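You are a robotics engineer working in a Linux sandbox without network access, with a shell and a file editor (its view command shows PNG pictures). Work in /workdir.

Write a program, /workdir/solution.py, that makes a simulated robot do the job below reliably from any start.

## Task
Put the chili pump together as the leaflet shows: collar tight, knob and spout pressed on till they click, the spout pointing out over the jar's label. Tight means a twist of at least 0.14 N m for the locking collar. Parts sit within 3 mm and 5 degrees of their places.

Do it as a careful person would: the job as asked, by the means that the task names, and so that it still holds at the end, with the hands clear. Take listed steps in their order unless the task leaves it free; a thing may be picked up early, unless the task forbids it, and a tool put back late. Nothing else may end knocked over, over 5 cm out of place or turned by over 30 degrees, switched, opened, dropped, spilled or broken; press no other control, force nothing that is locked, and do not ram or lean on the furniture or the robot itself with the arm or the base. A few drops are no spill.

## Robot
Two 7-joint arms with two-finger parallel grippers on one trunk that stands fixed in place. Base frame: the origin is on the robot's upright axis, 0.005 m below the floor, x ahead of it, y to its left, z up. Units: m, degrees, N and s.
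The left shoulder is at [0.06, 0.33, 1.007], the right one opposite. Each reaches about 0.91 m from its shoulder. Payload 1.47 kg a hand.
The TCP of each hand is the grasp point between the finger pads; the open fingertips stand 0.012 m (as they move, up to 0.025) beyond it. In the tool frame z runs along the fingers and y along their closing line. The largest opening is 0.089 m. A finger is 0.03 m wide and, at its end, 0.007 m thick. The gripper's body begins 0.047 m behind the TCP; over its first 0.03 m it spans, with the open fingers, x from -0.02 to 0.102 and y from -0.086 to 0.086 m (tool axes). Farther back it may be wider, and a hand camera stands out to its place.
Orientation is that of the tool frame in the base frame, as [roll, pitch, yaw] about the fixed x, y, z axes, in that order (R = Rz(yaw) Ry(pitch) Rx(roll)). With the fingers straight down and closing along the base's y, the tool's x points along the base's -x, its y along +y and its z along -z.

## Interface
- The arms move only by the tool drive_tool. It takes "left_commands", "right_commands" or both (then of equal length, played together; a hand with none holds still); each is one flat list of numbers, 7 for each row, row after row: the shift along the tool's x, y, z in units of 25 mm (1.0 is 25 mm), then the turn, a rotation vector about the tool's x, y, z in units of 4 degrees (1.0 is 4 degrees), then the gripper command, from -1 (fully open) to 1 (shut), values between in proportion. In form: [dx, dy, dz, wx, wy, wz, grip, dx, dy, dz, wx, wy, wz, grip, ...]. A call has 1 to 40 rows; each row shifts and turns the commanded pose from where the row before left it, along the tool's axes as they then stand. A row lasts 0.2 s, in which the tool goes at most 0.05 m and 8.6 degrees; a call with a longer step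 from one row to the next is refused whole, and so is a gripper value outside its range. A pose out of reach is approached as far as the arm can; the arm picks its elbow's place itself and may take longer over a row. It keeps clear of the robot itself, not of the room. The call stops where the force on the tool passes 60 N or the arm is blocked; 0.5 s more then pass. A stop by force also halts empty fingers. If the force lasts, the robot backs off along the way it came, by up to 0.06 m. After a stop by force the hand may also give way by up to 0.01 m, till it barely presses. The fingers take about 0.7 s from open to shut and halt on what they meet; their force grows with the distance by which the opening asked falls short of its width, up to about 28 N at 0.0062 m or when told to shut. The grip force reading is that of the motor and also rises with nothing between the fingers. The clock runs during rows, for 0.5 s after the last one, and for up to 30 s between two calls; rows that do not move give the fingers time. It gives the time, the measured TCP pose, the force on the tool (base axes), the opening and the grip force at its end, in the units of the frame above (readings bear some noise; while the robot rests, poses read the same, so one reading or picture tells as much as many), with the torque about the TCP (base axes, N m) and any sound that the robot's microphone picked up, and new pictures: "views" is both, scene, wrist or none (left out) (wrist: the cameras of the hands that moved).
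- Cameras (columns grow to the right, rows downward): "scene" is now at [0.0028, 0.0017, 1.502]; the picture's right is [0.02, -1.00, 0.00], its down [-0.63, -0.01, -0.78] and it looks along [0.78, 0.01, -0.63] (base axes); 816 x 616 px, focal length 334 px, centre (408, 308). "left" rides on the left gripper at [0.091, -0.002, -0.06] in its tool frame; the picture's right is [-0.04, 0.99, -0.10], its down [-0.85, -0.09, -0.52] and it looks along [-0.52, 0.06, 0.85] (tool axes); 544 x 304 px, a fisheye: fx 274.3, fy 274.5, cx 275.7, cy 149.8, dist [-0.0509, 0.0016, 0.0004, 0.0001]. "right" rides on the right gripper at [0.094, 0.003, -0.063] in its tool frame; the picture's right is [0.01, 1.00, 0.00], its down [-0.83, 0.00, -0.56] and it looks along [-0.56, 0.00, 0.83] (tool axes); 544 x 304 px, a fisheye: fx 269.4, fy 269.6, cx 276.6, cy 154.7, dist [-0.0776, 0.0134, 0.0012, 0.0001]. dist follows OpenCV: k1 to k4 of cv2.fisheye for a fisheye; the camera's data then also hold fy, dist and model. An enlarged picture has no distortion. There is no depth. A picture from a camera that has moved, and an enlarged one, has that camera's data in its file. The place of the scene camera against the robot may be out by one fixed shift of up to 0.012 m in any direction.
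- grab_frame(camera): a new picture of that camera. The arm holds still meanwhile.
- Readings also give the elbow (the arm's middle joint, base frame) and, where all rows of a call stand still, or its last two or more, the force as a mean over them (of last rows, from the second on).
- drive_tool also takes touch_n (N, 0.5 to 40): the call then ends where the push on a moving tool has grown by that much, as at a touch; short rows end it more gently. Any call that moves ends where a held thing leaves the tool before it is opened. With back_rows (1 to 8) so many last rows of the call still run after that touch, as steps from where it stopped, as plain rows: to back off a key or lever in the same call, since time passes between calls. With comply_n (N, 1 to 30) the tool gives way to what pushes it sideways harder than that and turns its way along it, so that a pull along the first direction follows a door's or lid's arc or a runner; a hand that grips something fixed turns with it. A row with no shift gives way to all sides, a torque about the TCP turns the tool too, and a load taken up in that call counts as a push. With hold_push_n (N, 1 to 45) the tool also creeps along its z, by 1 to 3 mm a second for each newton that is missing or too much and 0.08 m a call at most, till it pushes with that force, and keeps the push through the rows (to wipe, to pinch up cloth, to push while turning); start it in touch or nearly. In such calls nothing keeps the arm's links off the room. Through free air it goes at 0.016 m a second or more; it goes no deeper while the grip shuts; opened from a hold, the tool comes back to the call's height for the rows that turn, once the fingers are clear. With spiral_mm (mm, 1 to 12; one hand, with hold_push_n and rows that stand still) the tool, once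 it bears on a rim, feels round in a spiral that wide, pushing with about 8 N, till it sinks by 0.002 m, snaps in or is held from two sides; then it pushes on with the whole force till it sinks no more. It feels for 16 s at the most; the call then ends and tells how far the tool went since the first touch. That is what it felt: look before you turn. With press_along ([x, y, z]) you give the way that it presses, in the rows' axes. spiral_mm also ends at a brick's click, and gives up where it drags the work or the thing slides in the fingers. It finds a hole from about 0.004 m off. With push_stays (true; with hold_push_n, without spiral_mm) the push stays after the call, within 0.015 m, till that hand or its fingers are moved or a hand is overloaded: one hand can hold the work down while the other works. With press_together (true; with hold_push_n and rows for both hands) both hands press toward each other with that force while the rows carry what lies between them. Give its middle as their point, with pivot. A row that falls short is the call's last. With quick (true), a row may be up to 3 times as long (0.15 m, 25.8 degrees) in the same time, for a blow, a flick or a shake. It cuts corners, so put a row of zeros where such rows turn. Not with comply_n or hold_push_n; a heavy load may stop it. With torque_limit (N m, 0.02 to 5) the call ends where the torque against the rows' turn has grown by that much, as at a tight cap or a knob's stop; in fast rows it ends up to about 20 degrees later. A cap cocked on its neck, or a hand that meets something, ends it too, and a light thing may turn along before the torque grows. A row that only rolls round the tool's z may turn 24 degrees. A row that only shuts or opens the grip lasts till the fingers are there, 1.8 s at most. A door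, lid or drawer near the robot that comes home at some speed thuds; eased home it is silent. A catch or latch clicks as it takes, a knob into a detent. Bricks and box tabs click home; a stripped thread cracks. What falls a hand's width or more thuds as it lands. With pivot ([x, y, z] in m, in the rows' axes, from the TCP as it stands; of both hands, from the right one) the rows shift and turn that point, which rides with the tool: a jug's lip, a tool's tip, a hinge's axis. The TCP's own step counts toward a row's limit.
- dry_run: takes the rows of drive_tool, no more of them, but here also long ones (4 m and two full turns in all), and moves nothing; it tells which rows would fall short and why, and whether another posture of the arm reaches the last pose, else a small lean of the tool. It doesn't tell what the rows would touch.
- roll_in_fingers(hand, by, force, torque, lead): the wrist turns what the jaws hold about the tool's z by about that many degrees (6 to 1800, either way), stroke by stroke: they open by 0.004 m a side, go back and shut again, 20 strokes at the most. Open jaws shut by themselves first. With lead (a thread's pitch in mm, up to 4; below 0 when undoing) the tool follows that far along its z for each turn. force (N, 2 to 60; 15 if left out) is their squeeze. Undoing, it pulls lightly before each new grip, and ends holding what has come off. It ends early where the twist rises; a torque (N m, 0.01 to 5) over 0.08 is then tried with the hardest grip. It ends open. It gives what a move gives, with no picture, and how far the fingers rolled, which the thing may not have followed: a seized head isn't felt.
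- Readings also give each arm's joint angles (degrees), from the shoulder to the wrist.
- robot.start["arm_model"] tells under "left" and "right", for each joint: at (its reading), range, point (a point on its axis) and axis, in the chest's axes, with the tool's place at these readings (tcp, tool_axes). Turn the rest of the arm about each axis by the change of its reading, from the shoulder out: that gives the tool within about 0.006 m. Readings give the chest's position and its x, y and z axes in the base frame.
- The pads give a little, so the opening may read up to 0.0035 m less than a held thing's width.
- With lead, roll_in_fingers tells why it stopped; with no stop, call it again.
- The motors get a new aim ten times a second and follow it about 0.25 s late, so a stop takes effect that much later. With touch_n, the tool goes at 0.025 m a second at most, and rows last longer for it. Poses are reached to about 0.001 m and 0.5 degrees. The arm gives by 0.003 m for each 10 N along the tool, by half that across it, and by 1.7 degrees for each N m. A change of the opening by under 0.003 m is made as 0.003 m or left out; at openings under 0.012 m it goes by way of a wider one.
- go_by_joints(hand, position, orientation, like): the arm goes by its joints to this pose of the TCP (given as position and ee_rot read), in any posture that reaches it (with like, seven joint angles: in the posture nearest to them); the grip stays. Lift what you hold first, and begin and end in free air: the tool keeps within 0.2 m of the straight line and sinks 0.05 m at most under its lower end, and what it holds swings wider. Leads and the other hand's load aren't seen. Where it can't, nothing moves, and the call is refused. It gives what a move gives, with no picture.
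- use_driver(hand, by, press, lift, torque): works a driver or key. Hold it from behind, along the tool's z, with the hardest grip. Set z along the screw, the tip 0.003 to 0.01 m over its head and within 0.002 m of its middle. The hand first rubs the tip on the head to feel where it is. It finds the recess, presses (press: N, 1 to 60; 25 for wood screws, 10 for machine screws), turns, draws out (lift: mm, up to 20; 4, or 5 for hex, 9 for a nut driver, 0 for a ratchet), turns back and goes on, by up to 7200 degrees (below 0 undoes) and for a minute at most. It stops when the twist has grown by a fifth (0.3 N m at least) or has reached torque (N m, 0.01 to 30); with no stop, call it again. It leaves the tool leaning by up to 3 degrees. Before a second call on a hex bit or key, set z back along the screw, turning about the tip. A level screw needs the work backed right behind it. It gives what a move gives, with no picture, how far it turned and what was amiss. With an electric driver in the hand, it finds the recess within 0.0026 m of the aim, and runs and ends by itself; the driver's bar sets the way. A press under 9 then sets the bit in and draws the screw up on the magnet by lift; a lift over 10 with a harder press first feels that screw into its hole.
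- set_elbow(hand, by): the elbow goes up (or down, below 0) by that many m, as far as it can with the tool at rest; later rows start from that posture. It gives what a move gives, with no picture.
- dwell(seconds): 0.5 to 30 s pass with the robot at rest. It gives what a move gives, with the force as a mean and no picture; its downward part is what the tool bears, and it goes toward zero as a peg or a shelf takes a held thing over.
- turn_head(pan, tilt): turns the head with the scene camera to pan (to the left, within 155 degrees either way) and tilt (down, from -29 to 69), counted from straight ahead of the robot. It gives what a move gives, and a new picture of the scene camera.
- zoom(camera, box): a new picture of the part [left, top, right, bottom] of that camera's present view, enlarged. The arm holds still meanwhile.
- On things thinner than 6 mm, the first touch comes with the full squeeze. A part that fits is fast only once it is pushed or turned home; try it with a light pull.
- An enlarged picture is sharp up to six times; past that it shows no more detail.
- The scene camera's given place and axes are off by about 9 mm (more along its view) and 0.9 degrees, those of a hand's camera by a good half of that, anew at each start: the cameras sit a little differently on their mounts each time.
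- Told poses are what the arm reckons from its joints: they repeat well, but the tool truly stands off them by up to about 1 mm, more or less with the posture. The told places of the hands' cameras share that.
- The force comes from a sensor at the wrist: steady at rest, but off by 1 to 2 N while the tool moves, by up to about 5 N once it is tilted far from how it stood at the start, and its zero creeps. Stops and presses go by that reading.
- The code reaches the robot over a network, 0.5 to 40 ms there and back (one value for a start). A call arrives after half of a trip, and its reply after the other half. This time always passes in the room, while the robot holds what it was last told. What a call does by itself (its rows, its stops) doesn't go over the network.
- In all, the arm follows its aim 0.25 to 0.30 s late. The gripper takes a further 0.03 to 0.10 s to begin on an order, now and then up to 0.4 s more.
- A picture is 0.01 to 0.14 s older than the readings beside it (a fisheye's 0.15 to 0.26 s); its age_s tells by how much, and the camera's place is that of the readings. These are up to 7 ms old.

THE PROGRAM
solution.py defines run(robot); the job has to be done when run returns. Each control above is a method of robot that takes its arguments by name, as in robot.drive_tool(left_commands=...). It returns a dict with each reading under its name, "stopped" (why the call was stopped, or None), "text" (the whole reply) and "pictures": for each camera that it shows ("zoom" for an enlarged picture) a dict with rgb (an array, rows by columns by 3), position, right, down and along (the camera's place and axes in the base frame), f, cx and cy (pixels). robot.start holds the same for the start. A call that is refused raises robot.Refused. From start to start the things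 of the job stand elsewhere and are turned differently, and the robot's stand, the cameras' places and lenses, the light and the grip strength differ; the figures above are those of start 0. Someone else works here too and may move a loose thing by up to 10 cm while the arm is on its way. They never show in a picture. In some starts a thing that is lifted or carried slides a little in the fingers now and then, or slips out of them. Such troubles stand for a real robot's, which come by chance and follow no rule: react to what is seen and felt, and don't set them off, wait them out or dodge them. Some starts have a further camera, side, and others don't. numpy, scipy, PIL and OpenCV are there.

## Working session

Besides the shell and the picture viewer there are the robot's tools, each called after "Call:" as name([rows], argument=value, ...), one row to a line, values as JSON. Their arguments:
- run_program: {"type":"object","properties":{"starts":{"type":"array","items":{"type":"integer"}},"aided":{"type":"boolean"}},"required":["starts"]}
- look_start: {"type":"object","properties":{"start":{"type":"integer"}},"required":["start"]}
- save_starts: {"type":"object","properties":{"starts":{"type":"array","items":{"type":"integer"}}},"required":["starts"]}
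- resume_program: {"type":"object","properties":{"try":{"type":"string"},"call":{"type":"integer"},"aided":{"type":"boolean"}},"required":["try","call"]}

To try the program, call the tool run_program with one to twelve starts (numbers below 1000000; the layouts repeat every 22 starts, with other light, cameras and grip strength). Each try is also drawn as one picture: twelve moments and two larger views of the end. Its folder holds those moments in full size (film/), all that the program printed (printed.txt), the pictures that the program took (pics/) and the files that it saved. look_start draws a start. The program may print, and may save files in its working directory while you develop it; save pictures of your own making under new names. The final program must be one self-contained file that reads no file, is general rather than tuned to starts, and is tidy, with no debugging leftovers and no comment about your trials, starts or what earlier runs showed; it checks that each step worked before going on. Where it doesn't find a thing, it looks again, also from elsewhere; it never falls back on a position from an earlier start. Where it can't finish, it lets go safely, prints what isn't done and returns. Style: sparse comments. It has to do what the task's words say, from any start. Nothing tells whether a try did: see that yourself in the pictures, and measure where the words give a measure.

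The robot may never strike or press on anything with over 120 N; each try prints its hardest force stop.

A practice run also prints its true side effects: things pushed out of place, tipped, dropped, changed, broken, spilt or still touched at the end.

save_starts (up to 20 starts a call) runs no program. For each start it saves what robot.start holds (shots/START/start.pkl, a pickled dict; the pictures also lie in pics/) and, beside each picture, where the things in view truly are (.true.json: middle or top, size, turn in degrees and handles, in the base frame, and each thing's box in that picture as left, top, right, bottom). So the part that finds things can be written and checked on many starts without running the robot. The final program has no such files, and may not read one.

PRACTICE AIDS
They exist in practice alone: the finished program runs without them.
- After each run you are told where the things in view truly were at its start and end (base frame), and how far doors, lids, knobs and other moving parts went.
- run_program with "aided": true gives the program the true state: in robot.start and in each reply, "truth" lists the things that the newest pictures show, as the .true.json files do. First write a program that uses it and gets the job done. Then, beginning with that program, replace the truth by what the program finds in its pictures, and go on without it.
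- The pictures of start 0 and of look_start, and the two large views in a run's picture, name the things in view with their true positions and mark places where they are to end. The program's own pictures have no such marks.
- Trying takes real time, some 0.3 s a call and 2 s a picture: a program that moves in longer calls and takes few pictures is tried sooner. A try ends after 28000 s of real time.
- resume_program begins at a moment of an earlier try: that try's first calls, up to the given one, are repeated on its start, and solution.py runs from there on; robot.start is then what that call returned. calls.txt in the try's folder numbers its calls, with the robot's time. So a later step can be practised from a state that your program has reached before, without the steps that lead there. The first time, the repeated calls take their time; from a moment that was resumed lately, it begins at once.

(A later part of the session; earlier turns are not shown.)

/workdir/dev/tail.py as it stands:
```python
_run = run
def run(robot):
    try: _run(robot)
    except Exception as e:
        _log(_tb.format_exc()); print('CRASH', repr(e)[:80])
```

```bash
cd /workdir; cat dev/mk.sh; cat dev/drop.py; cat dev/repop.py
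```

```text
#!/bin/bash
cd /workdir; if [ "$1" = final ]; then cat src/*.py > solution.py; else cat src/*.py dev/debug.py $@ dev/tail.py > solution.py; fi; python -m py_compile solution.py; wc -l solution.py


# ======== dev: let parts fall on their way to the pump
_DROPS = dict(body=0, plunger=1, collar=1, knob=1, spout=1)
_travel = Job.travel; _drive = Rig.drive
def travel(self, arm, goal, *a):
    L = self.load
    _D['drop'] = bool(L and L.arm is arm and _DROPS[L.name] and norm(((goal @ inv(L.grasp)) - self.world.seat(L.name))[:2, 3]) < .01)
    try: return _travel(self, arm, goal, *a)
    finally: _D['drop'] = False
def drive(self, arm, tools, **k):
    if _D.get('drop'):
        j = _D['job']; L = j.load; _D['drop'] = False; _DROPS[L.name] -= 1
        rng = np.random.default_rng(int(self.state['time_s'] * 10)); z = (np.array(tools) @ inv(L.grasp))[:, 2, 3] - j.world.level
        n = rng.choice(np.r_[np.flatnonzero(z > .05), len(z) - 1][:-3 if (z > .05).sum() > 4 else None])
        _drive(self, arm, tools[:n + 1]); self.grip(arm, L.width + .006); self.rows(arm, np.zeros((5, 6))); self.grip(arm, 0); _log('DROPPED', L.name, z[n].round(3))
        return 'the held thing left the tool'
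    return _drive(self, arm, tools, **k)
Job.travel, Rig.drive = travel, drive

# resume test: the fingers open on the clicked spout (it pops), then the job goes on from the spout
def run(robot):
    start = dict(robot.start); start.setdefault('arm_model', {"left": {"at": [51.25, -30.34, -16.71, 120.86, -8.37, 88.43, -143.07], "range": [[-175.0, 175.0], [-116.0, 118.0], [-175.0, 175.0], [-3.0, 181.0], [-175.0, 175.0], [-95.0, 178.0], [-175.0, 175.0]], "point": [[0.06, 0.33, 0.0], [0.06, 0.33, 0.0], [-0.0326, 0.4454, 0.2529], [0.0063, 0.421, 0.2783], [0.2883, 0.223, 0.3456], [0.2883, 0.223, 0.3456], [0.3491, 0.1773, 0.2486]], "axis": [[0.0, 0.0, -1.0], [0.7799, 0.6259, 0.0], [0.3162, -0.394, -0.863], [0.5917, 0.793, -0.1453], [-0.7988, 0.601, 0.0272], [0.6012, 0.7991, 0.0002], [-0.0002, -0.0001, 1.0]], "slides": [False, False, False, False, False, False, False], "tcp": [0.3491, 0.1773, 0.0988], "tool_axes": [[-1.0, 0.0005, -0.0002], [0.0005, 1.0, 0.0001], [0.0002, 0.0001, -1.0]]}, "right": {"at": [-42.43, -15.26, 3.16, 115.17, 0.85, 80.05, 140.54], "range": [[-175.0, 175.0], [-116.0, 118.0], [-175.0, 175.0], [-3.0, 181.0], [-175.0, 175.0], [-95.0, 178.0], [-175.0, 175.0]], "point": [[0.06, -0.33, 0.0], [0.06, -0.33, 0.0], [0.0031, -0.278, 0.2827], [0.0424, -0.31, 0.2965], [0.3136, -0.5323, 0.3137], [0.3136, -0.5323, 0.3137], [0.3723, -0.5807, 0.2168]], "axis": [[0.0, 0.0, 1.0], [0.6747, 0.7381, 0.0], [-0.1942, 0.1776, 0.9648], [0.6344, 0.7729, -0.0145], [0.7598, -0.6269, -0.1724], [0.6364, 0.7713, 0.0], [0.0003, -0.0002, -1.0]], "slides": [False, False, False, False, False, False, False], "tcp": [0.3723, -0.5807, 0.067], "tool_axes": [[-1.0, 0.0011, -0.0003], [0.0011, 1.0, -0.0002], [0.0003, -0.0002, -1.0]]}})
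    start['pictures'] = {c: robot.grab_frame(camera=c)['pictures'][c] for c in ('scene', 'left', 'right')}
    class Shim:
        def __getattr__(self, n): return start if n == 'start' else getattr(robot, n)
    job = Job(Shim()); _D['job'] = job
    rig, world, eyes = job.rig, job.world, job.eyes
    arm = rig.arms[0]; rig.clicked = True
    rig.grip(arm, 0.042); print('by ear, still clicked after opening:', rig.clicked)
    rig.drive(arm, straight(rig.tool(arm), backed(rig.tool(arm), .1), .012))
    rig.drive(arm, straight(rig.tool(arm), shift(-.1, 0, .13) @ rig.tool(arm), .012))
    job.prepare()
    world.things['body'] = make('body', job.discover('pump', np.array([.668, .332, .74])).pose @ SEATS['body'])
    world.fitted = list(ORDER[:4]); world.reseat()
    job.watch(world.focus + 0.04 * UP); eyes.match_cameras()
    world.things['leaflet'] = job.discover('leaflet', world.things['board'].at, 2)
    eyes.match_cameras([v for a in rig.arms for v in job.look_round(a)]); eyes.remember()
    rig.clicked = True; job.find_pump(); print('by eye, still snapped:', job.snapped('spout'), np.round(world.misfit('spout'), 4))
    job.install('spout'); job.inspect(); print(world.fitted)
```

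```bash
cd /workdir; cat src/j_job.py
```

```text
# ---------------------------------------------------------------- the job

TIGHT = 0.24  # N m, safely over what is asked
PITCH = 0.002
# A part that comes to rest higher than this above its place bears on a rim.
CAUGHT = {'body': 0.004, 'plunger': 0.0492, 'collar': 0.008, 'knob': 0.007, 'spout': 0.007}
# Where a part is pressed, and how far off their middle tilted fingertips touch it.
CROWNS = {'plunger': ((0, 0, 0.1), 0), 'knob': ((0, 0, 0.023), 0.013), 'spout': ((0, -0.011, 0.061), 0.010)}
STIRRING = np.diff([np.sin(a / 4) * np.array([np.cos(a), np.sin(a), 0]) for a in np.linspace(0, 4 * np.pi, 11)], axis=0)
EASING = (0.35, 0.3, 0.2, 0.1, 0.05, 0)


class Load:
    def __init__(self, arm, name, grasp, width):
        self.arm, self.name, self.grasp, self.width = arm, name, grasp, width


class Job:
    def __init__(self, robot):
        self.rig, self.world = Rig(robot), World()
        self.eyes, self.planner = Eyes(self.rig, self.world), Planner(self.world, self.rig.arms)
        self.load = None
        self.parked, self.homes = set(self.rig.arms), {}
        self.labelled, self.drawn, self.tight, self.straddles = False, False, False, 0
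        self.slides, self.aside = 0, np.zeros(3)  # how often and how far the pump has been slid out of the way

    # ------------------------------------------------------------ getting about

    def travel(self, arm, goal, may_go_back=True):
        rig, load = self.rig, self.load
        other = next(other for other in rig.arms if other is not arm)
        self.park(other)
        self.parked.discard(arm)
        things = [*self.world.besides(load and load.name), rig.links(other),
                  Thing('gripper', rig.gripper(other).shape, rig.tool(other))]
        points = rig.gripper(arm).points
        if load:
            points = np.vstack([points, apply(inv(load.grasp), SHAPES[load.name].points)])
        upright = load.grasp if load and load.name == 'body' else DOWN
        try:
            postures, tools = self.planner.way(arm, rig.angles(arm), rig.tool(arm), goal, points, things, upright, bool(load))
        except NoWay:
            if load or not may_go_back or arm not in self.homes:
                raise
            rig.pass_through(arm, self.planner.way_back(arm, rig.angles(arm), self.homes[arm], points, things))
            return self.travel(arm, goal, False)
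        rig.pass_through(arm, postures)
        time = np.linspace(0, 1, len(tools) // 3 + 2)
        stopped = rig.drive(arm, tools[np.round((len(tools) - 1) * time ** 2 * (3 - 2 * time)).astype(int)])
        self.feel_load()
        if stopped:
            raise Trouble(stopped)
        if norm(rig.tool(arm)[:3, 3] - goal[:3, 3]) > 0.002:
            rig.move(arm, goal)

    def park(self, *arms):
        for arm in arms:
            if arm not in self.parked and not (self.load and self.load.arm is arm):
                self.travel(arm, arm.rest)
                self.rig.grip(arm, OPEN)
                self.parked.add(arm)
                self.homes[arm] = self.rig.angles(arm)

    def watch(self, point):
        """Lets both hands rest with their cameras facing a point."""
        for arm in self.rig.arms:
            inward, tools = -np.sign(arm.shoulder[1]) * np.array([0, 0.04, 0.08]), []
            for y, lean in itertools.product(inward, range(0, 31, 5)):
                place = arm.shoulder + REST + (0, y, 0)
                tools += list(shift(*place) @ turn('z', heading(point - place)) @ turn('y', -lean) @ DOWN @ spins(range(0, 360, 5)))
            tools = np.array(tools)
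            cameras, (_, wrists, *_, rolls) = tools @ self.rig.mounts[arm.name], arm.posture(tools)
            cost = (arm.strain(tools) + (angle(cameras[:, :3, 2], point - cameras[:, :3, 3]) / 12) ** 2
                    + 10 * (rolls * arm.posture(arm.rest)[5] < 0) + 20 * np.abs(tools[:, 1, 3] - arm.shoulder[1])
                    + 200 * np.maximum(ARM_RADIUS + 0.035 - inside(self.world.walls, wrists), 0))
            arm.rest = tools[cost.argmin()]
            self.parked.discard(arm)
            self.park(arm)

    def look_round(self, arm):
        """Views with the hand pointing at the work and rolled to either side: they tell how its camera is tilted."""
        point, views = self.world.focus, []
        side = np.sign(arm.posture(arm.rest)[5])
        aims = np.array([shift(*point) @ turn('z', heading(point - arm.shoulder)) @ turn('y', -lean) @ DOWN
                         @ shift(z=-0.26 / np.cos(np.radians(lean))) for lean in range(15, 50, 5)])
        with contextlib.suppress(Trouble):
            for tool in aims[arm.strain(aims).argmin()] @ spins(side * np.array([100, 0, -100])):
                self.travel(arm, tool)
                views.append(self.rig.zoom(arm.name, point, 0.26))
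        self.park(arm)
        return [view for view in views if view]

    def prepare(self):
        rig, eyes = self.rig, self.eyes
        for arm in rig.arms:
            self.parked.discard(arm)
            self.park(arm)
            if not eyes.calibrate_hand(arm):
                rig.move(arm, arm.rest @ turn('y', 20))
                eyes.calibrate_hand(arm)
                rig.move(arm, arm.rest)
        for y in (0, 0.3, -0.3):
            rig.turn_head(np.mean([arm.shoulder for arm in rig.arms], axis=0) + (0.6, y, -0.2))
            if eyes.find_board():
                middle = self.world.things['board'].at * [1, 0.5, 1] + 0.08 * UP
                rig.turn_head(middle * [1, 0, 1])
                eyes.find_table()
                self.watch(middle)
                if eyes.match_cameras():
                    return
        raise Trouble('the parts board was not found')

    # ------------------------------------------------------------ keeping track of things

    def peek(self, point, along=-UP):
        """Lets a free hand's camera look at a point, about along that direction."""
        options = []
        for arm in self.rig.arms if not self.load else ():
            toward = turn('z', heading(point - arm.shoulder))
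            for lean, spin in itertools.product((0, 20, 40), spins(range(-135, 136, 45))):
                turned = toward @ turn('y', -lean) @ DOWN @ spin
                camera = turned @ self.rig.mounts[arm.name]
                tool = shift(*point - camera[:3, 3] - 0.42 * camera[:3, 2]) @ turned
                options.append((arm.strain(tool) + angle(camera[:3, 2], along) / 10, arm, tool))
        for cost, arm, tool in sorted(options, key=lambda option: option[0])[:3]:
            if np.isfinite(cost):
                with contextlib.suppress(Trouble):
                    return self.travel(arm, tool)

    def searches(self, name, hint):
        """Ever wider searches: near the hint, on and in the jar, all over the table, from above, and in any pose."""
        world, seek = self.world, self.eyes.seek
        hint, board, jar = np.r_[hint[:2], world.level], world.things['board'], world.things.get('jar')
        around = 0.17 + 2 * SHAPES[name].radius
        yield seek(name, hint, around, 0)
        for oddness in (1, 2):
            yield seek(name, hint, around, oddness)
            for height in ((0.125, 0.09, 0.055, 0.02) if name == 'body' else (0.128,)) if jar else ():
                yield seek(name, jar.point(JAR_HEIGHT * UP), 0.09 + SHAPES[name].radius / 2, oddness, jar.at[2] + height)
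            for place in ((0.05, 0, 0), (0.05, -0.4, 0), (0.05, 0.45, 0), (0.35, 0, 0)):
                yield seek(name, board.at + place, 0.25, 2 - oddness)
            for thing in filter(None, (jar, board)):
                behind = thing.at + 0.08 * oddness * unit(thing.at * [1, 1, 0])
                self.peek(behind)
                yield seek(name, behind, 0.2, 1)
            self.park(*self.rig.arms)

    def discover(self, name, hint, patience=None, best=(0, None)):
        for guess in itertools.islice(self.searches(name, hint), patience):
            best = max(best, guess, key=lambda guess: guess[0])
            if best[0] > SURE + 0.05:
                break
        return best[1] if best[0] > LIKELY else None

    def find(self, name):
        """Makes sure of where a loose thing is now."""
        world = self.world
        near_place = name in ORDER[1:] and name in world.things and world.misfit(name)[0] < 0.04
        for hands_clear in (False, True):
            if near_place and self.eyes.gauge(name) or (hands_clear or not near_place) and self.eyes.confirm(name):
                return
            self.park(*self.rig.arms)
        last = world.things.pop(name, None)
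        thing = self.discover(name, last.middle, None, self.eyes.judge(last)) if last else self.discover(name, world.focus)
        if not thing:
            raise Lost(f'the {name} was not found')
        world.things[name] = thing

    def find_jar(self):
        last = self.world.things.get('jar')
        self.find('jar')
        jar = self.world.things['jar']
        along = jar.pose[:3, 1] * np.sign(jar.pose[:3, 1] @ jar.at)
        if last and jar.pose[:3, 1] @ last.pose[:3, 1] < 0:
            jar.pose = jar.pose @ turn('z', 180)
        self.labelled = self.labelled and bool(last) and angle(jar.pose[:3, 1], last.pose[:3, 1]) < 45
        for side in (1, -1, 0):
            if self.eyes.read_label() or self.labelled:
                self.labelled = True
                return
            self.peek(jar.middle, side * along - UP)
        del self.world.things['jar']
        raise Lost('the label was not seen')

    def find_pump(self):
        """Makes sure of where the jar is, with the parts that are in it."""
        world, eyes = self.world, self.eyes
        if not eyes.confirm('body' if world.fitted else 'jar'):
            self.park(*self.rig.arms)
            if not world.fitted:
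                self.find_jar()
            elif not eyes.confirm('body'):
                last = {part: world.things.pop(part) for part in ('jar', *world.fitted)}
                pump = self.discover('pump', last['jar'].at)
                world.things.update(last)
                if not pump:
                    raise Lost('the jar was not found')
                world.things['body'] = make('body', pump.pose @ SEATS['body'])
        world.reseat()

    # ------------------------------------------------------------ holding

    def feel_load(self):
        load = self.load
        if load:
            self.world.things[load.name] = make(load.name, self.rig.tool(load.arm) @ inv(load.grasp))
            if self.rig.width(load.arm) < min(load.width - 0.005, 0.012):
                self.load = None
                raise Trouble(f'the {load.name} is not in the fingers')

    def held(self):
        """The held part, free to have slid, swung and rolled between the pads."""
        self.feel_load()
        part, pads = self.world.things[self.load.name], self.rig.pads(self.load.arm)
        x, _, z = part.pose[:3, 2] @ pads[:3, :3]
        part.doubt, part.hinge = (0.006, 0.0003, 0.006, 0.7, 5, 4), pads @ turn('y', heading((z, x)))
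        return part

    def look_at_load(self):
        load, part = self.load, self.held()
        tool, views, best = self.rig.tool(load.arm), self.eyes.close_views(part), (0, None)
        swings = [part.hinge @ turn('y', swung) @ inv(part.hinge) for swung in sorted(range(-90, 91, 10), key=abs)]
        for change in swings + [shift(z=-slid) for slid in np.arange(0.008, 0.6 * part.shape.radius, 0.008)]:
            guess = copy.copy(part)
            guess.pose = change @ part.pose
            score = trial(guess, views, self.world.besides(), (0.012, 0.006, 0.003, 0.0015, 0.0008)[part.name != 'body':])
            best = max(best, (score, guess), key=lambda guess: guess[0])
            if score > SURE:
                break
        if best[0] > LIKELY:
            load.grasp = inv(best[1].pose) @ tool
        self.feel_load()

    def close_on(self, arm, tool, width):
        if self.rig.creep(arm, tool, 5) > 0.0035:
            self.withdraw(arm, width)
            raise Trouble('the fingers met something on their way')
        self.rig.grip(arm, 0)
        if not -0.0045 < self.rig.width(arm) - width < 0.0025:
            self.withdraw(arm, width)
            raise Trouble('the grip is not as wide as the part')

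    def withdraw(self, arm, width):
        """Opens the hand and draws it back till nothing is left between the fingers."""
        rig, world = self.rig, self.world
        rig.grip(arm, max(width, rig.width(arm) - 0.008) + SPARE)
        self.load, tool = None, rig.tool(arm)
        for distance in STANDOFF + np.array([0, 0.015, 0.03]):
            if world.clearance(apply(backed(tool, distance), gripper(0).points), world.besides()).min() > 0.012:
                break
        rig.drive(arm, straight(tool, backed(tool, distance), 0.012))

    def approach(self, arm, tool, width):
        self.rig.grip(arm, width + SPARE)
        self.travel(arm, backed(tool))

    def take(self, name):
        world, rig, planner = self.world, self.rig, self.planner
        for _ in range(4):
            choice, planned = planner.pick(name), world.things[name].pose
            arm, tool, width = choice.arm, choice.tools[0], choice.width
            grasp = inv(planned) @ tool
            planner.tried.append(tool)
            self.approach(arm, tool, width)
            for thing in world.besides(name, 'leaflet', *world.fitted):
                if thing.distance(tool[None, :3, 3])[0] < 0.06:
                    self.eyes.confirm(thing.name)
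            self.find(name)
            world.rest_on_table(name)
            seen = world.things[name].pose
            if gap(name, planned, seen) < 0.01 and np.isfinite(planner.tightness(name, seen @ grasp, width, choice.slack + 0.15)):
                if norm(offset(rig.tool(arm), backed(tool))) > 0.05:  # the hand has made way for a look
                    self.approach(arm, tool, width)
                rig.move(arm, backed(seen @ grasp, 0.035))
                self.close_on(arm, seen @ grasp, width)
                self.load = Load(arm, name, grasp, width)
                return
        raise Trouble(f'the {name} cannot be gripped')

    def lift(self):
        world, load, part = self.world, self.load, self.held()
        if load.name != 'body' or not world.entered('body'):
            start, goal = self.rig.tool(load.arm), lifted(part) @ load.grasp
            goals = np.array([shift(*share * (start - goal)[:2, 3]) @ goal for share in np.linspace(0, 0.8, 5)])
            free = world.clearance(apply(goals @ inv(load.grasp), part.shape.points), world.besides(load.name)).min(1)
            self.rig.drive(load.arm, straight(start, goals[np.minimum(free, 0.012).round(3).argmax()], 0.008, 3))
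        self.look_at_load()

    def set_down(self, tool):
        """Sets the held part on the table, unless it has shifted in the fingers on the way."""
        load = self.load
        self.travel(load.arm, shift(z=LIFT) @ tool)
        expected = self.world.things[load.name].pose
< truncated lines 297-363 >
... slide_pump(self, change):
        world, rig, best = self.world, self.rig, self.planner.sliding_grip(change)
        arm, grasp = best.arm, inv(world.things['body'].pose) @ best.tools[0]
        self.approach(arm, best.tools[0], best.width)
        if self.eyes.confirm('body'):
            start = world.things['body'].pose @ grasp
            rig.move(arm, backed(start, 0.035))
            self.close_on(arm, start, best.width)
            rig.creep(arm, shift(*change) @ start, 10)
            gone = (rig.tool(arm) - start)[:3, 3] * [1, 1, 0]
            world.things, self.aside = world.slid(gone).things, self.aside + gone
            self.withdraw(arm, best.width)

    def make_room(self, name):
        """Slides the pump aside if a part has fallen behind it; tells whether it went about that."""
        change = self.planner.room_for(name) if self.slides < 3 and self.world.behind_pump(name) else np.zeros(3)
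        if change.any():
            self.slides += 1
            self.slide_pump(change)
        return change.any()

    def slide_back(self):
        for share in (1, 0.85, 0.7, 0.55):
            if norm(self.aside) > 0.02 and self.world.may_slide(-share * self.aside):
                return self.slide_pump(-share * self.aside)

    def bear(self, arm, name, home, unloaded, most=45):
        """Pushes a part down, ever harder, till it is home. The arm is kept in line as it bends; a part that sticks is rocked."""
        rig, seat, force, stalls, bent = self.rig, self.world.seat(name), 13, 0, np.zeros(6)
        axes, pivot = np.kron(np.eye(2), home[:3, :3]), (inv(home) @ seat)[:3, 3].tolist()
        while stalls < 3 and (name == 'plunger' or not rig.clicked):
            tool = rig.tool(arm)
            if (tool - home)[2, 3] < (0.0015 if name == 'plunger' else -0.006):
                break
            mend = 0.7 * offset(seat, tool @ inv(home) @ seat) * [1, 1, 0, 1, 1, 1]
            mend[:2] += np.clip(0.0003 * (rig.reading(arm, 'force') - unloaded)[:2], -0.002, 0.002)
            steps = np.c_[0 * STIRRING - 0.0005 * stalls * UP, np.radians(0.7 * stalls + (name == 'plunger')) * STIRRING]
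            stopped = rig.push(arm, force, (steps + mend / len(steps)) @ axes, pivot=pivot)
            if stopped and 'blocked' not in stopped:
                return
            sunk, bent = (tool - rig.tool(arm))[2, 3], (bent + mend) * (not stopped)
            stalls += force == most and sunk < 0.0025
            force = min(force + 8 * int(sunk < 0.005), most)
        light = max(1, unloaded[2] + 5)  # a part that is let go with no push on it may pop off
        for force in ((rig.reading(arm, 'force')[2] + light) / 2, light):
            rig.push(arm, max(force, light), np.outer(EASING, -bent / 2) @ axes, pivot=pivot)

    def deliver(self):
        world, rig, load = self.world, self.rig, self.load
        for attempt in range(5):
            if attempt:
                self.find_pump()
            tool, on_pump = self.planner.place(load)
            if not on_pump:
                if self.set_down(tool):
                    return
                continue
            load.grasp, rise = inv(world.seat(load.name)) @ tool, world.rise(load.name)
            if load.name == 'spout' and not attempt and world.misfit('spout')[0] > 0.02:
                with contextlib.suppress(NoWay):
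                    self.travel(load.arm, shift(z=0.12) @ tool)  # for a look before going down beside the knob
                continue
            if not world.entered(load.name):
                self.travel(load.arm, shift(z=rise) @ tool)
            home = self.align(rise)
            if home is not None and load.name == 'body' and rig.creep(load.arm, shift(z=0.016) @ home, 5) < 0.004:
                home = self.align(0.014)
            if home is not None:
                if self.sink(home):
                    return
                rig.creep(load.arm, shift(z=0.012) @ rig.tool(load.arm), 5)
                self.feel_load()
        raise Trouble(f'the {load.name} does not go into its place')

    # ------------------------------------------------------------ making fast

    def stroke(self, name, sweeps):
        """The best grasp for turning a part by one of the sweeps, and that sweep."""
        starts, grasps, choices = twins(name, self.world.things[name].pose), grasps_of(name), {}
        for arm, (sweep, extra) in itertools.product(self.rig.arms, sweeps.items()):
            stages = [self.planner.options(arm, name, starts @ spin, grasps, 0, extra)
                      for spin in spins(np.linspace(0, sweep, int(abs(sweep)) // 30 + 2))]
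            stages[0].cost = np.mean([stage.cost for stage in stages], axis=0)
            choices[self.planner.choose(arm, name, stages[0])] = sweep
        best = best_of(choices, f'no hand can turn the {name}')
        return best.arm, inv(self.world.things[name].pose) @ best.tools[0], best.width, choices[best]

    def tighten(self):
        """Screws the collar down, then nips it up. Bearing on it keeps the jar from turning along."""
        world, rig = self.world, self.rig
        high, snug, self.tight = world.misfit('collar')[1], False, False
        collar = world.things['collar'] = make('collar', shift(z=high) @ world.seat('collar'))
        arm, grasp, width, sweep = self.stroke('collar', {-165: 0, -105: 0.4, -60: 1, -30: 3})
        self.approach(arm, collar.pose @ grasp, width)
        for _ in range(int(2000 / -sweep)):
            if self.tight or not self.eyes.confirm('body'):
                break
            collar.pose = pose(collar.pose[:3, :3], world.seat('collar')[:3, 3] + high * UP)
            unloaded, zero = rig.reading(arm, 'force'), rig.moment(arm, collar.at)
            self.close_on(arm, collar.pose @ grasp, width)
            if snug:
                for _ in range(14):
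                    rig.twist(arm, collar.at, -2, 16)
                    if (rig.moment(arm, collar.at) - zero)[2] > TIGHT:
                        self.tight = True
                        break
                snug = False
            else:
                snug = rig.twist(arm, collar.at, sweep, 10, torque_limit=0.12)
                high = max(high + sweep / 360 * PITCH, 0)
            rig.push(arm, max(1, unloaded[2] + 1))
            rig.grip(arm, width + SPARE)
            rig.twist(arm, collar.at, wrap(heading((collar.pose @ grasp @ inv(rig.tool(arm)))[:3, 0])))
        self.withdraw(arm, width)

    def snap(self, arm, name, home, unloaded, zero):
        """Presses ever harder till the part clicks. The push is kept aimed at its socket, or it would jam there."""
        rig, socket, touch = self.rig, self.world.socket(name), self.rig.tool(arm)
        lever, per_newton, bent = CROWNS[name][0][2] - SOCKET, np.zeros(3), np.zeros(3)
        for count, force in enumerate((8, 16, 24, 31, 36, 39, 39, 45, 45, 45)):
            error = (home - rig.tool(arm))[:3, 3]
            if rig.clicked or error[2] > 0.008:
                break
            mend = force * per_newton - bent + error * [0.7, 0.7, 0]
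            steps = (0.00025 * count * STIRRING + mend / len(STIRRING)) @ home[:3, :3]
            stopped = rig.push(arm, force, np.pad(steps, ((0, 2), (0, 3))))
            bent = force * per_newton * (not stopped)
            if stopped:
                rig.drive(arm, straight(rig.tool(arm), touch))
            else:
                aside = np.cross(rig.moment(arm, socket) - zero, UP) / lever / max(force, 16)
                per_newton = np.clip(per_newton + 0.0004 * np.clip(aside, -0.3, 0.3), -0.0003, 0.0003)
        rig.push(arm, max(1, unloaded[2] + 1), np.outer(EASING, np.r_[-bent @ home[:3, :3], 0, 0, 0]))

    def press(self, name):
        """Presses a part home with the shut fingertips."""
        world, rig, planner = self.world, self.rig, self.planner
        (crown, edge), part = CROWNS[name], world.things[name]
        pokes = Grasps([(spin @ turn('y', tilt) @ DOWN @ shift(-edge * np.sign(tilt), 0, -fingertip(0)), -SPARE, abs(tilt) / 15)
                        for tilt in range(-28, 29, 7) for spin in spins(range(0, 360, 30)) if tilt or name != 'knob'])
        top = pose(at=part.point(crown))
        best = best_of([planner.choose(arm, name, planner.options(arm, name, top[None], pokes, 0.025)) for arm in rig.arms],
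                       f'no hand can press the {name}')
        arm, poke = best.arm, inv(top) @ best.tools[0]
        rig.grip(arm, 0)
        self.travel(arm, shift(z=0.025) @ top @ poke)
        if self.eyes.compare(part, crown[2]):
            top, unloaded, zero = part.point(crown), rig.reading(arm, 'force'), rig.moment(arm, world.socket(name))
            rig.move(arm, shift(*top + 0.008 * UP) @ poke)
            rig.creep(arm, shift(*top - 0.01 * UP) @ poke, 4)
            home = shift(*apply(world.seat(name), crown) - top) @ rig.tool(arm)
            if name == 'plunger':
                self.bear(arm, name, home, unloaded)
            else:
                self.snap(arm, name, home, unloaded, zero)
            rig.drive(arm, straight(rig.tool(arm), shift(z=0.04) @ rig.tool(arm), 0.008))

    def straddle(self):
        """Grips the spout's bend from above, which keeps it aimed, and presses on its shoulder; tells whether a hand can."""
        world, rig, part, best = self.world, self.rig, self.world.things['spout'], self.planner.astride(0.5)
        self.straddles += 1
        if not best.arm or self.straddles > 3:
            return False
        arm, grasp = best.arm, inv(world.seat('spout')) @ best.tools[0]
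        self.approach(arm, best.tools[0], best.width)
        if self.eyes.compare(part, 0.03):
            unloaded, home = rig.reading(arm, 'force'), world.seat('spout') @ grasp
            astride = nudged(home, 0.6 * offset(part.pose @ grasp, home))
            rig.move(arm, backed(astride, 0.045))
            self.close_on(arm, astride, best.width)
            rig.move(arm, shift(z=(astride - home)[2, 3]) @ home)
            self.bear(arm, 'spout', home, unloaded)
            self.withdraw(arm, best.width)
        return True

    # ------------------------------------------------------------ the steps

    def snapped(self, name):
        """Whether a part has clicked on, and is neither heard nor seen to have come loose again."""
        rig = self.rig
        if name == 'spout' and rig.clicked:
            self.park(*rig.arms)
            if self.eyes.sees_in_place(name) and self.world.misfit(name)[2] > 3:
                rig.clicked = False
        return name in ('knob', 'spout') and rig.clicked

    def advance(self, name):
        """Does the next thing that a part needs; tells whether it needs nothing more."""
        world = self.world
        self.find_pump()
        if self.snapped(name):
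            return True
        self.find(name)
        if name == 'plunger' and world.body_askew and not world.entered(name):
            world.fitted.clear()
            return False
        if world.entered(name):
            self.eyes.compare(world.things[name], SHAPES[name].middle[2])
            if name == 'spout' and abs(world.misfit(name)[3]) < 20 and self.straddle():
                return False
        sideways, high, tilt, yaw = world.misfit(name)
        askew = {'body': max(sideways, high) > 0.003 or tilt > 1.7 or abs(yaw) > 3, 'plunger': tilt > 6 and high > 0.042,
                 'spout': abs(yaw) > 3}
        if not world.entered(name) or askew.get(name):
            if self.make_room(name):
                return False
            self.take(name)
            self.lift()
            self.deliver()
            self.feel_load()
            self.withdraw(self.load.arm, self.load.width)
        elif name == 'body' or high < 0.002 and (name == 'plunger' or name == 'collar' and self.tight):
            return True
        elif name == 'collar':
            self.tighten()
        else:
            self.press(name)
        return False

    def let_go(self):
        """Puts down whatever is held, on a free spot if there is a way to one."""
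        with contextlib.suppress(Trouble):
            if self.load and not self.world.entered(self.load.name):
                self.set_down(self.planner.lay_aside(self.load))
        if self.load:
            arm, width = self.load.arm, self.load.width
            self.rig.creep(arm, shift(z=self.world.level - self.rig.tool(arm)[2, 3]) @ self.rig.tool(arm), 4)
            with contextlib.suppress(Trouble):
                self.feel_load()
            self.withdraw(arm, width)

    def install(self, name):
        """Works on the first part that is not in its place, till this one is."""
        world, reason, patience = self.world, f'the {name} does not go home', 24
        self.planner.tried.clear()
        self.rig.clicked = False
        while name not in world.fitted:
            if patience <= 0:
                raise Trouble(reason)
            due, patience = ORDER[len(world.fitted)], patience - 1
            try:
                if self.advance(due):
                    world.fitted.append(due)
                    world.reseat()
                    self.slide_back()
            except Trouble as trouble:
                reason, patience = trouble, patience - 11 * isinstance(trouble, Lost)
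                self.let_go()

    def survey(self):
        world = self.world
        for name in ('body', 'jar', 'leaflet', *ORDER[1:]):
            thing = self.discover(name, world.things['board'].at, 2)
            if thing:
                world.things[name] = thing
            if thing and name == 'jar':
                self.watch(world.focus + 0.04 * UP)
                self.eyes.match_cameras()
        self.eyes.match_cameras([view for arm in self.rig.arms for view in self.look_round(arm)])
        self.eyes.remember()
        self.find_jar()

    def inspect(self):
        """With the hands clear, strikes off the parts that are seen not to sit as they should."""
        world = self.world
        self.park(*self.rig.arms)
        self.find_pump()
        wrong = ['body'] if world.body_askew else []
        for name in ORDER[2:]:
            seen = self.eyes.sees_in_place(name)
            sideways, high, tilt, yaw = np.abs(world.misfit(name))
            if not seen or max(sideways, high) > 0.003 or max(tilt, yaw) > 5:
                wrong.append(name)
        world.fitted = [name for name in world.fitted if name not in wrong]

    def assemble(self):
        self.prepare()
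        self.survey()
        for name in ORDER:
            self.install(name)
        self.inspect()


def run(robot):
    job = Job(robot)
    try:
        job.assemble()
    except Trouble as trouble:
        print(f'Stopped: {trouble}.')
    with contextlib.suppress(Trouble):
        job.let_go()
        job.park(*job.rig.arms)
    missing = [name for name in ORDER if name not in job.world.fitted]
    print('Not done: ' + ', '.join(missing) + '.' if missing else 'The pump is put together.')
```

```bash
cd /workdir; cat dev/dropb.py; echo ------; cat dev/debug.py; echo ------; cat dev/tail.py; echo -----; cat dev/insp.py; ls -t runs | head -20; cat dev/s.sh dev/v.sh
```

```text
_DROPS.update(body=1)
def _assemble(self):
    self.prepare(); self.survey(); self.install('body')
Job.assemble = _assemble
------


# ======== dev hooks
import time as _t, pickle as _p, traceback as _tb
np.set_printoptions(precision=4, suppress=True, linewidth=170)
_D = dict(n=0, truth={}, views=[], job=None, depth=0)
def _log(*a):
    with open('log.txt', 'a') as f: print(f"{_D['job'].rig.state['time_s']:6.1f}" if _D['job'] else '', ' ' * _D['depth'], *a, file=f)
def _pz(T): return f"{T[:3,3].round(4)} lean {angle(T[:3,2],UP):.1f}@{heading(T[:3,2]):.0f} x@{heading(T[:3,0]):.1f}"
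_call = Rig.call
def call(self, control, **k):
    r = _call(self, control, **k)
    for t in r.get('truth') or []: _D['truth'][t['name'].split()[-1]] = t
    if control not in ('zoom', 'grab_frame'):
        h = k.get('hand') or ('left' if 'left_commands' in k else 'right')
        extra = [l.split('; the commanded')[0].replace('the force on the tool changed by as much as was asked', 'TOUCH') for l in r['text'].split('\n') if not l.startswith(('left_', 'right_', 'chest', 'head', 'time_s', 'stops so far', 'truth', 'left joints', 'right joints'))]
        o = {a: b for a, b in k.items() if not a.endswith('commands') and a not in ('pivot', 'press_along', 'position', 'orientation', 'hand')}
        if 'like' in o: o = ('LIKE', np.round(o['like']), r[h + '_joint angles'])
        if _D['job']:
            a = [a for a in self.arms if a.name == h][0]; c = inside(_D['job'].world.walls, a.chain(np.array([r[h + '_joint angles']]))[0]).min()
            if c < .1: extra.append(f'WALL {c:.3f}')
        _log('.', h[0], len(k.get(h + '_commands', [])) // 7, o or '', r[h + '_position'], r[h + '_ee_rot'], 'F', r[h + '_force'], 'M', r[h + '_torque'], 'w', r[h + '_gripper_width'], *extra)
    return r
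Rig.call = call
def _draw(tag, views, things):
    ims = []
    for v in views:
        im = v.rgb.copy()
        for t in things:
            for p in v.trace(t, _D['job'].world.besides())[2]: cv2.circle(im, tuple(int(x) for x in np.round(p * 16)), 14, (0, 255, 0), -1, cv2.LINE_AA, 4)
        ims.append(np.pad(im, ((0, max(0, 616 - im.shape[0])), (0, 0), (0, 0)))[:616])
    _D['n'] += 1
    if ims: cv2.imwrite(f"d{_D['n']:03d}_{tag}.jpg", np.hstack(ims)[..., ::-1], [1, 80])
    return f"d{_D['n']:03d}"
_shoot = Rig.shoot
def shoot(self, *a):
    _D['views'] = _shoot(self, *a); return _D['views']
Rig.shoot = shoot
def _err(t):
    tr = _D['truth'].get(t.name)
    return '' if not tr else f"err {((t.middle - tr['centre']) * 1000).round(1)} true yaw {tr['yaw']} tilt {tr['tilt']}"
def _wrap(cls, name, after=None, before=None):
    f = getattr(cls, name)
    def g(self, *a, **k):
        if cls is Job: _D['job'] = self if hasattr(self, 'rig') else None
        if before is not False: _log(name, before(self, *a) if before else '')
        _D['depth'] += 1; t0 = _t.process_time()
        try: r = f(self, *a, **k)
        except Trouble as e:
            if not hasattr(e, 'seen'): e.seen = 1; _log('TROUBLE in', name, e)
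            raise
        finally: _D['depth'] -= 1
        if after: _log(name, '->', after(self, r, *a), f'{_t.process_time() - t0:.1f}s')
        return r
    setattr(cls, name, g)
def _dump(tag):
    j = _D['job']; w = j.world
    _p.dump(dict(things={n: t.pose for n, t in w.things.items()}, fitted=w.fitted, level=w.level, table=w.table, angles=[j.rig.reading(a,'joint angles') for a in j.rig.arms], tools=[j.rig.tool(a) for a in j.rig.arms],
                 load=j.load and (j.load.arm.name, j.load.name, j.load.grasp, j.load.width)), open(f"w{_D['n']:03d}_{tag}.pkl", 'wb')); return f"w{_D['n']:03d}"
_wrap(Eyes, 'calibrate_hand', lambda s, r, arm: (r, (offset(s.rig.corrections[arm.name], np.eye(4)) * [1000, 1000, 1000, 57.3, 57.3, 57.3]).round(2)), False)
_wrap(Eyes, 'match_cameras', lambda s, r, *a: (r, s.world.level, (offset(s.rig.corrections['scene'], np.eye(4)) * [1000, 1000, 1000, 57.3, 57.3, 57.3]).round(2), list(s.world.things), _draw('survey', _D['views'], s.world.besides())), False)
_wrap(Eyes, 'check', lambda s, r, t, v: f"{t.name} {r:.2f} {_pz(t.pose)} tint {s.tint(t, v):.2f} {_err(t)} {_draw(t.name, _D['views'], [t])}", False)
_wrap(Eyes, 'best_guess', lambda s, r, n, v, odd, *a: f"{n} odd{odd} {a[0].round(2)} h={a[2]} {r[0]:.2f} {r[1] and _err(r[1])} {_keep(s, r, n, v, odd, a)}", False)
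_wrap(Eyes, 'seek', lambda s, r, n, *a: f"{r[0]:.2f} old {r[1] and agreement(r[1], s.backdrop, s.world.besides(n)) if s.backdrop else 0}"[:14], False)
def _keep(s, r, n, v, odd, a):
    tr = _D['truth'].get(n)
    if not s.backdrop or not tr or np.abs(tr['centre'] - a[0])[:2].max() > .7 * a[1] or (a[2] is None) != (tr['centre'][2] < s.world.level + .11): return ''
    def pack(v): return dict(rgb=cv2.imencode('.jpg', v.rgb, [1, 97])[1], f=v.f, cx=v.centre[0] + .5, cy=v.centre[1] + .5, pose=v.pose, name=v.camera.name)
    _D['n'] += 1
    _p.dump(dict(views=[pack(x) for x in v], backdrop=[pack(x) for x in s.backdrop], first=s.first_seen, whites=s.whites, args=(n, odd, *a), truth=tr), open(f"k{_D['n']:03d}.pkl", 'wb')); return _dump('seek')
_wrap(Planner, 'pick', lambda s, r, *a: (r.arm.name, round(r.cost, 2), _pz(r.tools[0]), _pz(r.tools[1])), lambda s, *a: _dump('pick'))
_wrap(Planner, 'place', lambda s, r, *a: (_pz(r[0]), r[1]), lambda s, *a: _dump('place'))
_wrap(Job, 'prepare')
_wrap(Eyes, 'find_board', lambda s, r: (r, r and _pz(s.world.things['board'].pose)), False)
_wrap(Eyes, 'read_label', lambda s, r: (r, _pz(s.world.things['jar'].pose)), False)
_wrap(Eyes, 'gauge', lambda s, r, n: f"{r} {agreement(s.world.things[n], _D['views'], s.world.besides()):.2f} {np.round(s.world.misfit(n), 4)} {_err(s.world.things[n])} {_draw('gauge', _D['views'], [s.world.things[n]])}", False)
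_wrap(Job, 'travel', None, lambda s, arm, g, *a: arm.name + ' ' + _pz(g))
_wrap(Job, 'advance', lambda s, r, n: (n, r, np.round(s.world.misfit(n), 4)), lambda s, n: n)
_wrap(Job, 'look_at_load', lambda s, r: f"{agreement(s.world.things[s.load.name], _D['views'], s.world.besides()):.2f} {_pz(s.world.things[s.load.name].pose)} {_err(s.world.things[s.load.name])} {_draw('load', _D['views'], [s.world.things[s.load.name]])}", False)
_wrap(Job, 'align', lambda s, r, *a: f"{r is not None and _pz(r)} {_draw('align', _D['views'], [s.world.things[n] for n in {s.load.name, 'body'}])}")
_wrap(Job, 'sink', lambda s, r, h: (r, round((s.rig.tool(s.load.arm) - h)[2, 3], 4)))
_wrap(Job, 'stroke', lambda s, r, *a: (r[0].name, _pz(r[1]), r[3]), False)
for _n in ('bear', 'draw_near', 'straddle', 'snap', 'tighten', 'press', 'let_go', 'set_down', 'peek'): _wrap(Job, _n)
_wrap(Planner, 'way_back')
_way = Planner.way
def way(self, arm, angles, start, goal, points, things, *a):
    try: return _way(self, arm, angles, start, goal, points, things, *a)
    except Trouble:
        _log('NOWAY', _dump('way')); _p.dump((arm.name, angles, start, goal, points, [t.name for t in things], a), open(f"y{_D['n']:03d}.pkl", 'wb')); raise
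Planner.way = way
------
_run = run
def run(robot):
    try: _run(robot)
    except Exception as e:
        _log(_tb.format_exc()); print('CRASH', repr(e)[:80])
-----

_wrap(Eyes, 'compare', lambda s, r, p, h: f"{p.name} base {bool(r)} agree {agreement(p, _D['views'], s.world.besides()):.2f} per view {[v.support(p, s.world.besides()).round().tolist() for v in _D['views']]} off {(offset(p.pose, s.world.seat(p.name)) * [1000, 1000, 1000, 57.3, 57.3, 57.3]).round(1)} {_draw('cmp', _D['views'], [p])}", False)
_wrap(Job, 'inspect')
068_start229
068_start230
068_start226
068_start224
068_start227
068_start232
068_start233
068_start225
068_start223
068_start231
068_start228
068_start222
067_start215
066_start215
065_start147
065_start215
065_start160
065_start153
064_start215
063_start215
#!/bin/bash
# s.sh RUN : short summary of each start of that run
for d in $(ls -d /workdir/runs/$1_start* | sort -V); do echo "== $(basename $d) $(tail -1 $d/printed.txt) adv=$(grep -c 'advance ->' $d/log.txt) wall=$(grep -o 'WALL [0-9.]*' $d/log.txt | sort | head -1)"; grep -E "TROUBLE|leant|thud|crack|NOWAY|Error|by force" $d/log.txt | sed -E 's/\. ([lr]) .* w [0-9.]+/\1/; s/  +/ /g' | cut -c1-150 | awk '{k=$0; sub(/^ *[0-9.]+/,"",k); if(c[k]++<2) print}' | head -${2:-8}; done
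#!/bin/bash
# v.sh RUN START FROM TO : log lines between two robot times, shortened
awk -v a=$3 -v b=$4 '$1+0>=a && $1+0<=b' /workdir/runs/$1_start$2/log.txt | sed -E "s/ +/ /g; s/stopped in row//; s/\((left|right) hand\)//; s/np.float64//g; s/\('LIKE', array\(([^)]*)\), [^)]*\)/LIKE\1/; s/, /,/g; s/hold_push_n/hp/; s/'//g" | cut -c1-${5:-170}
```

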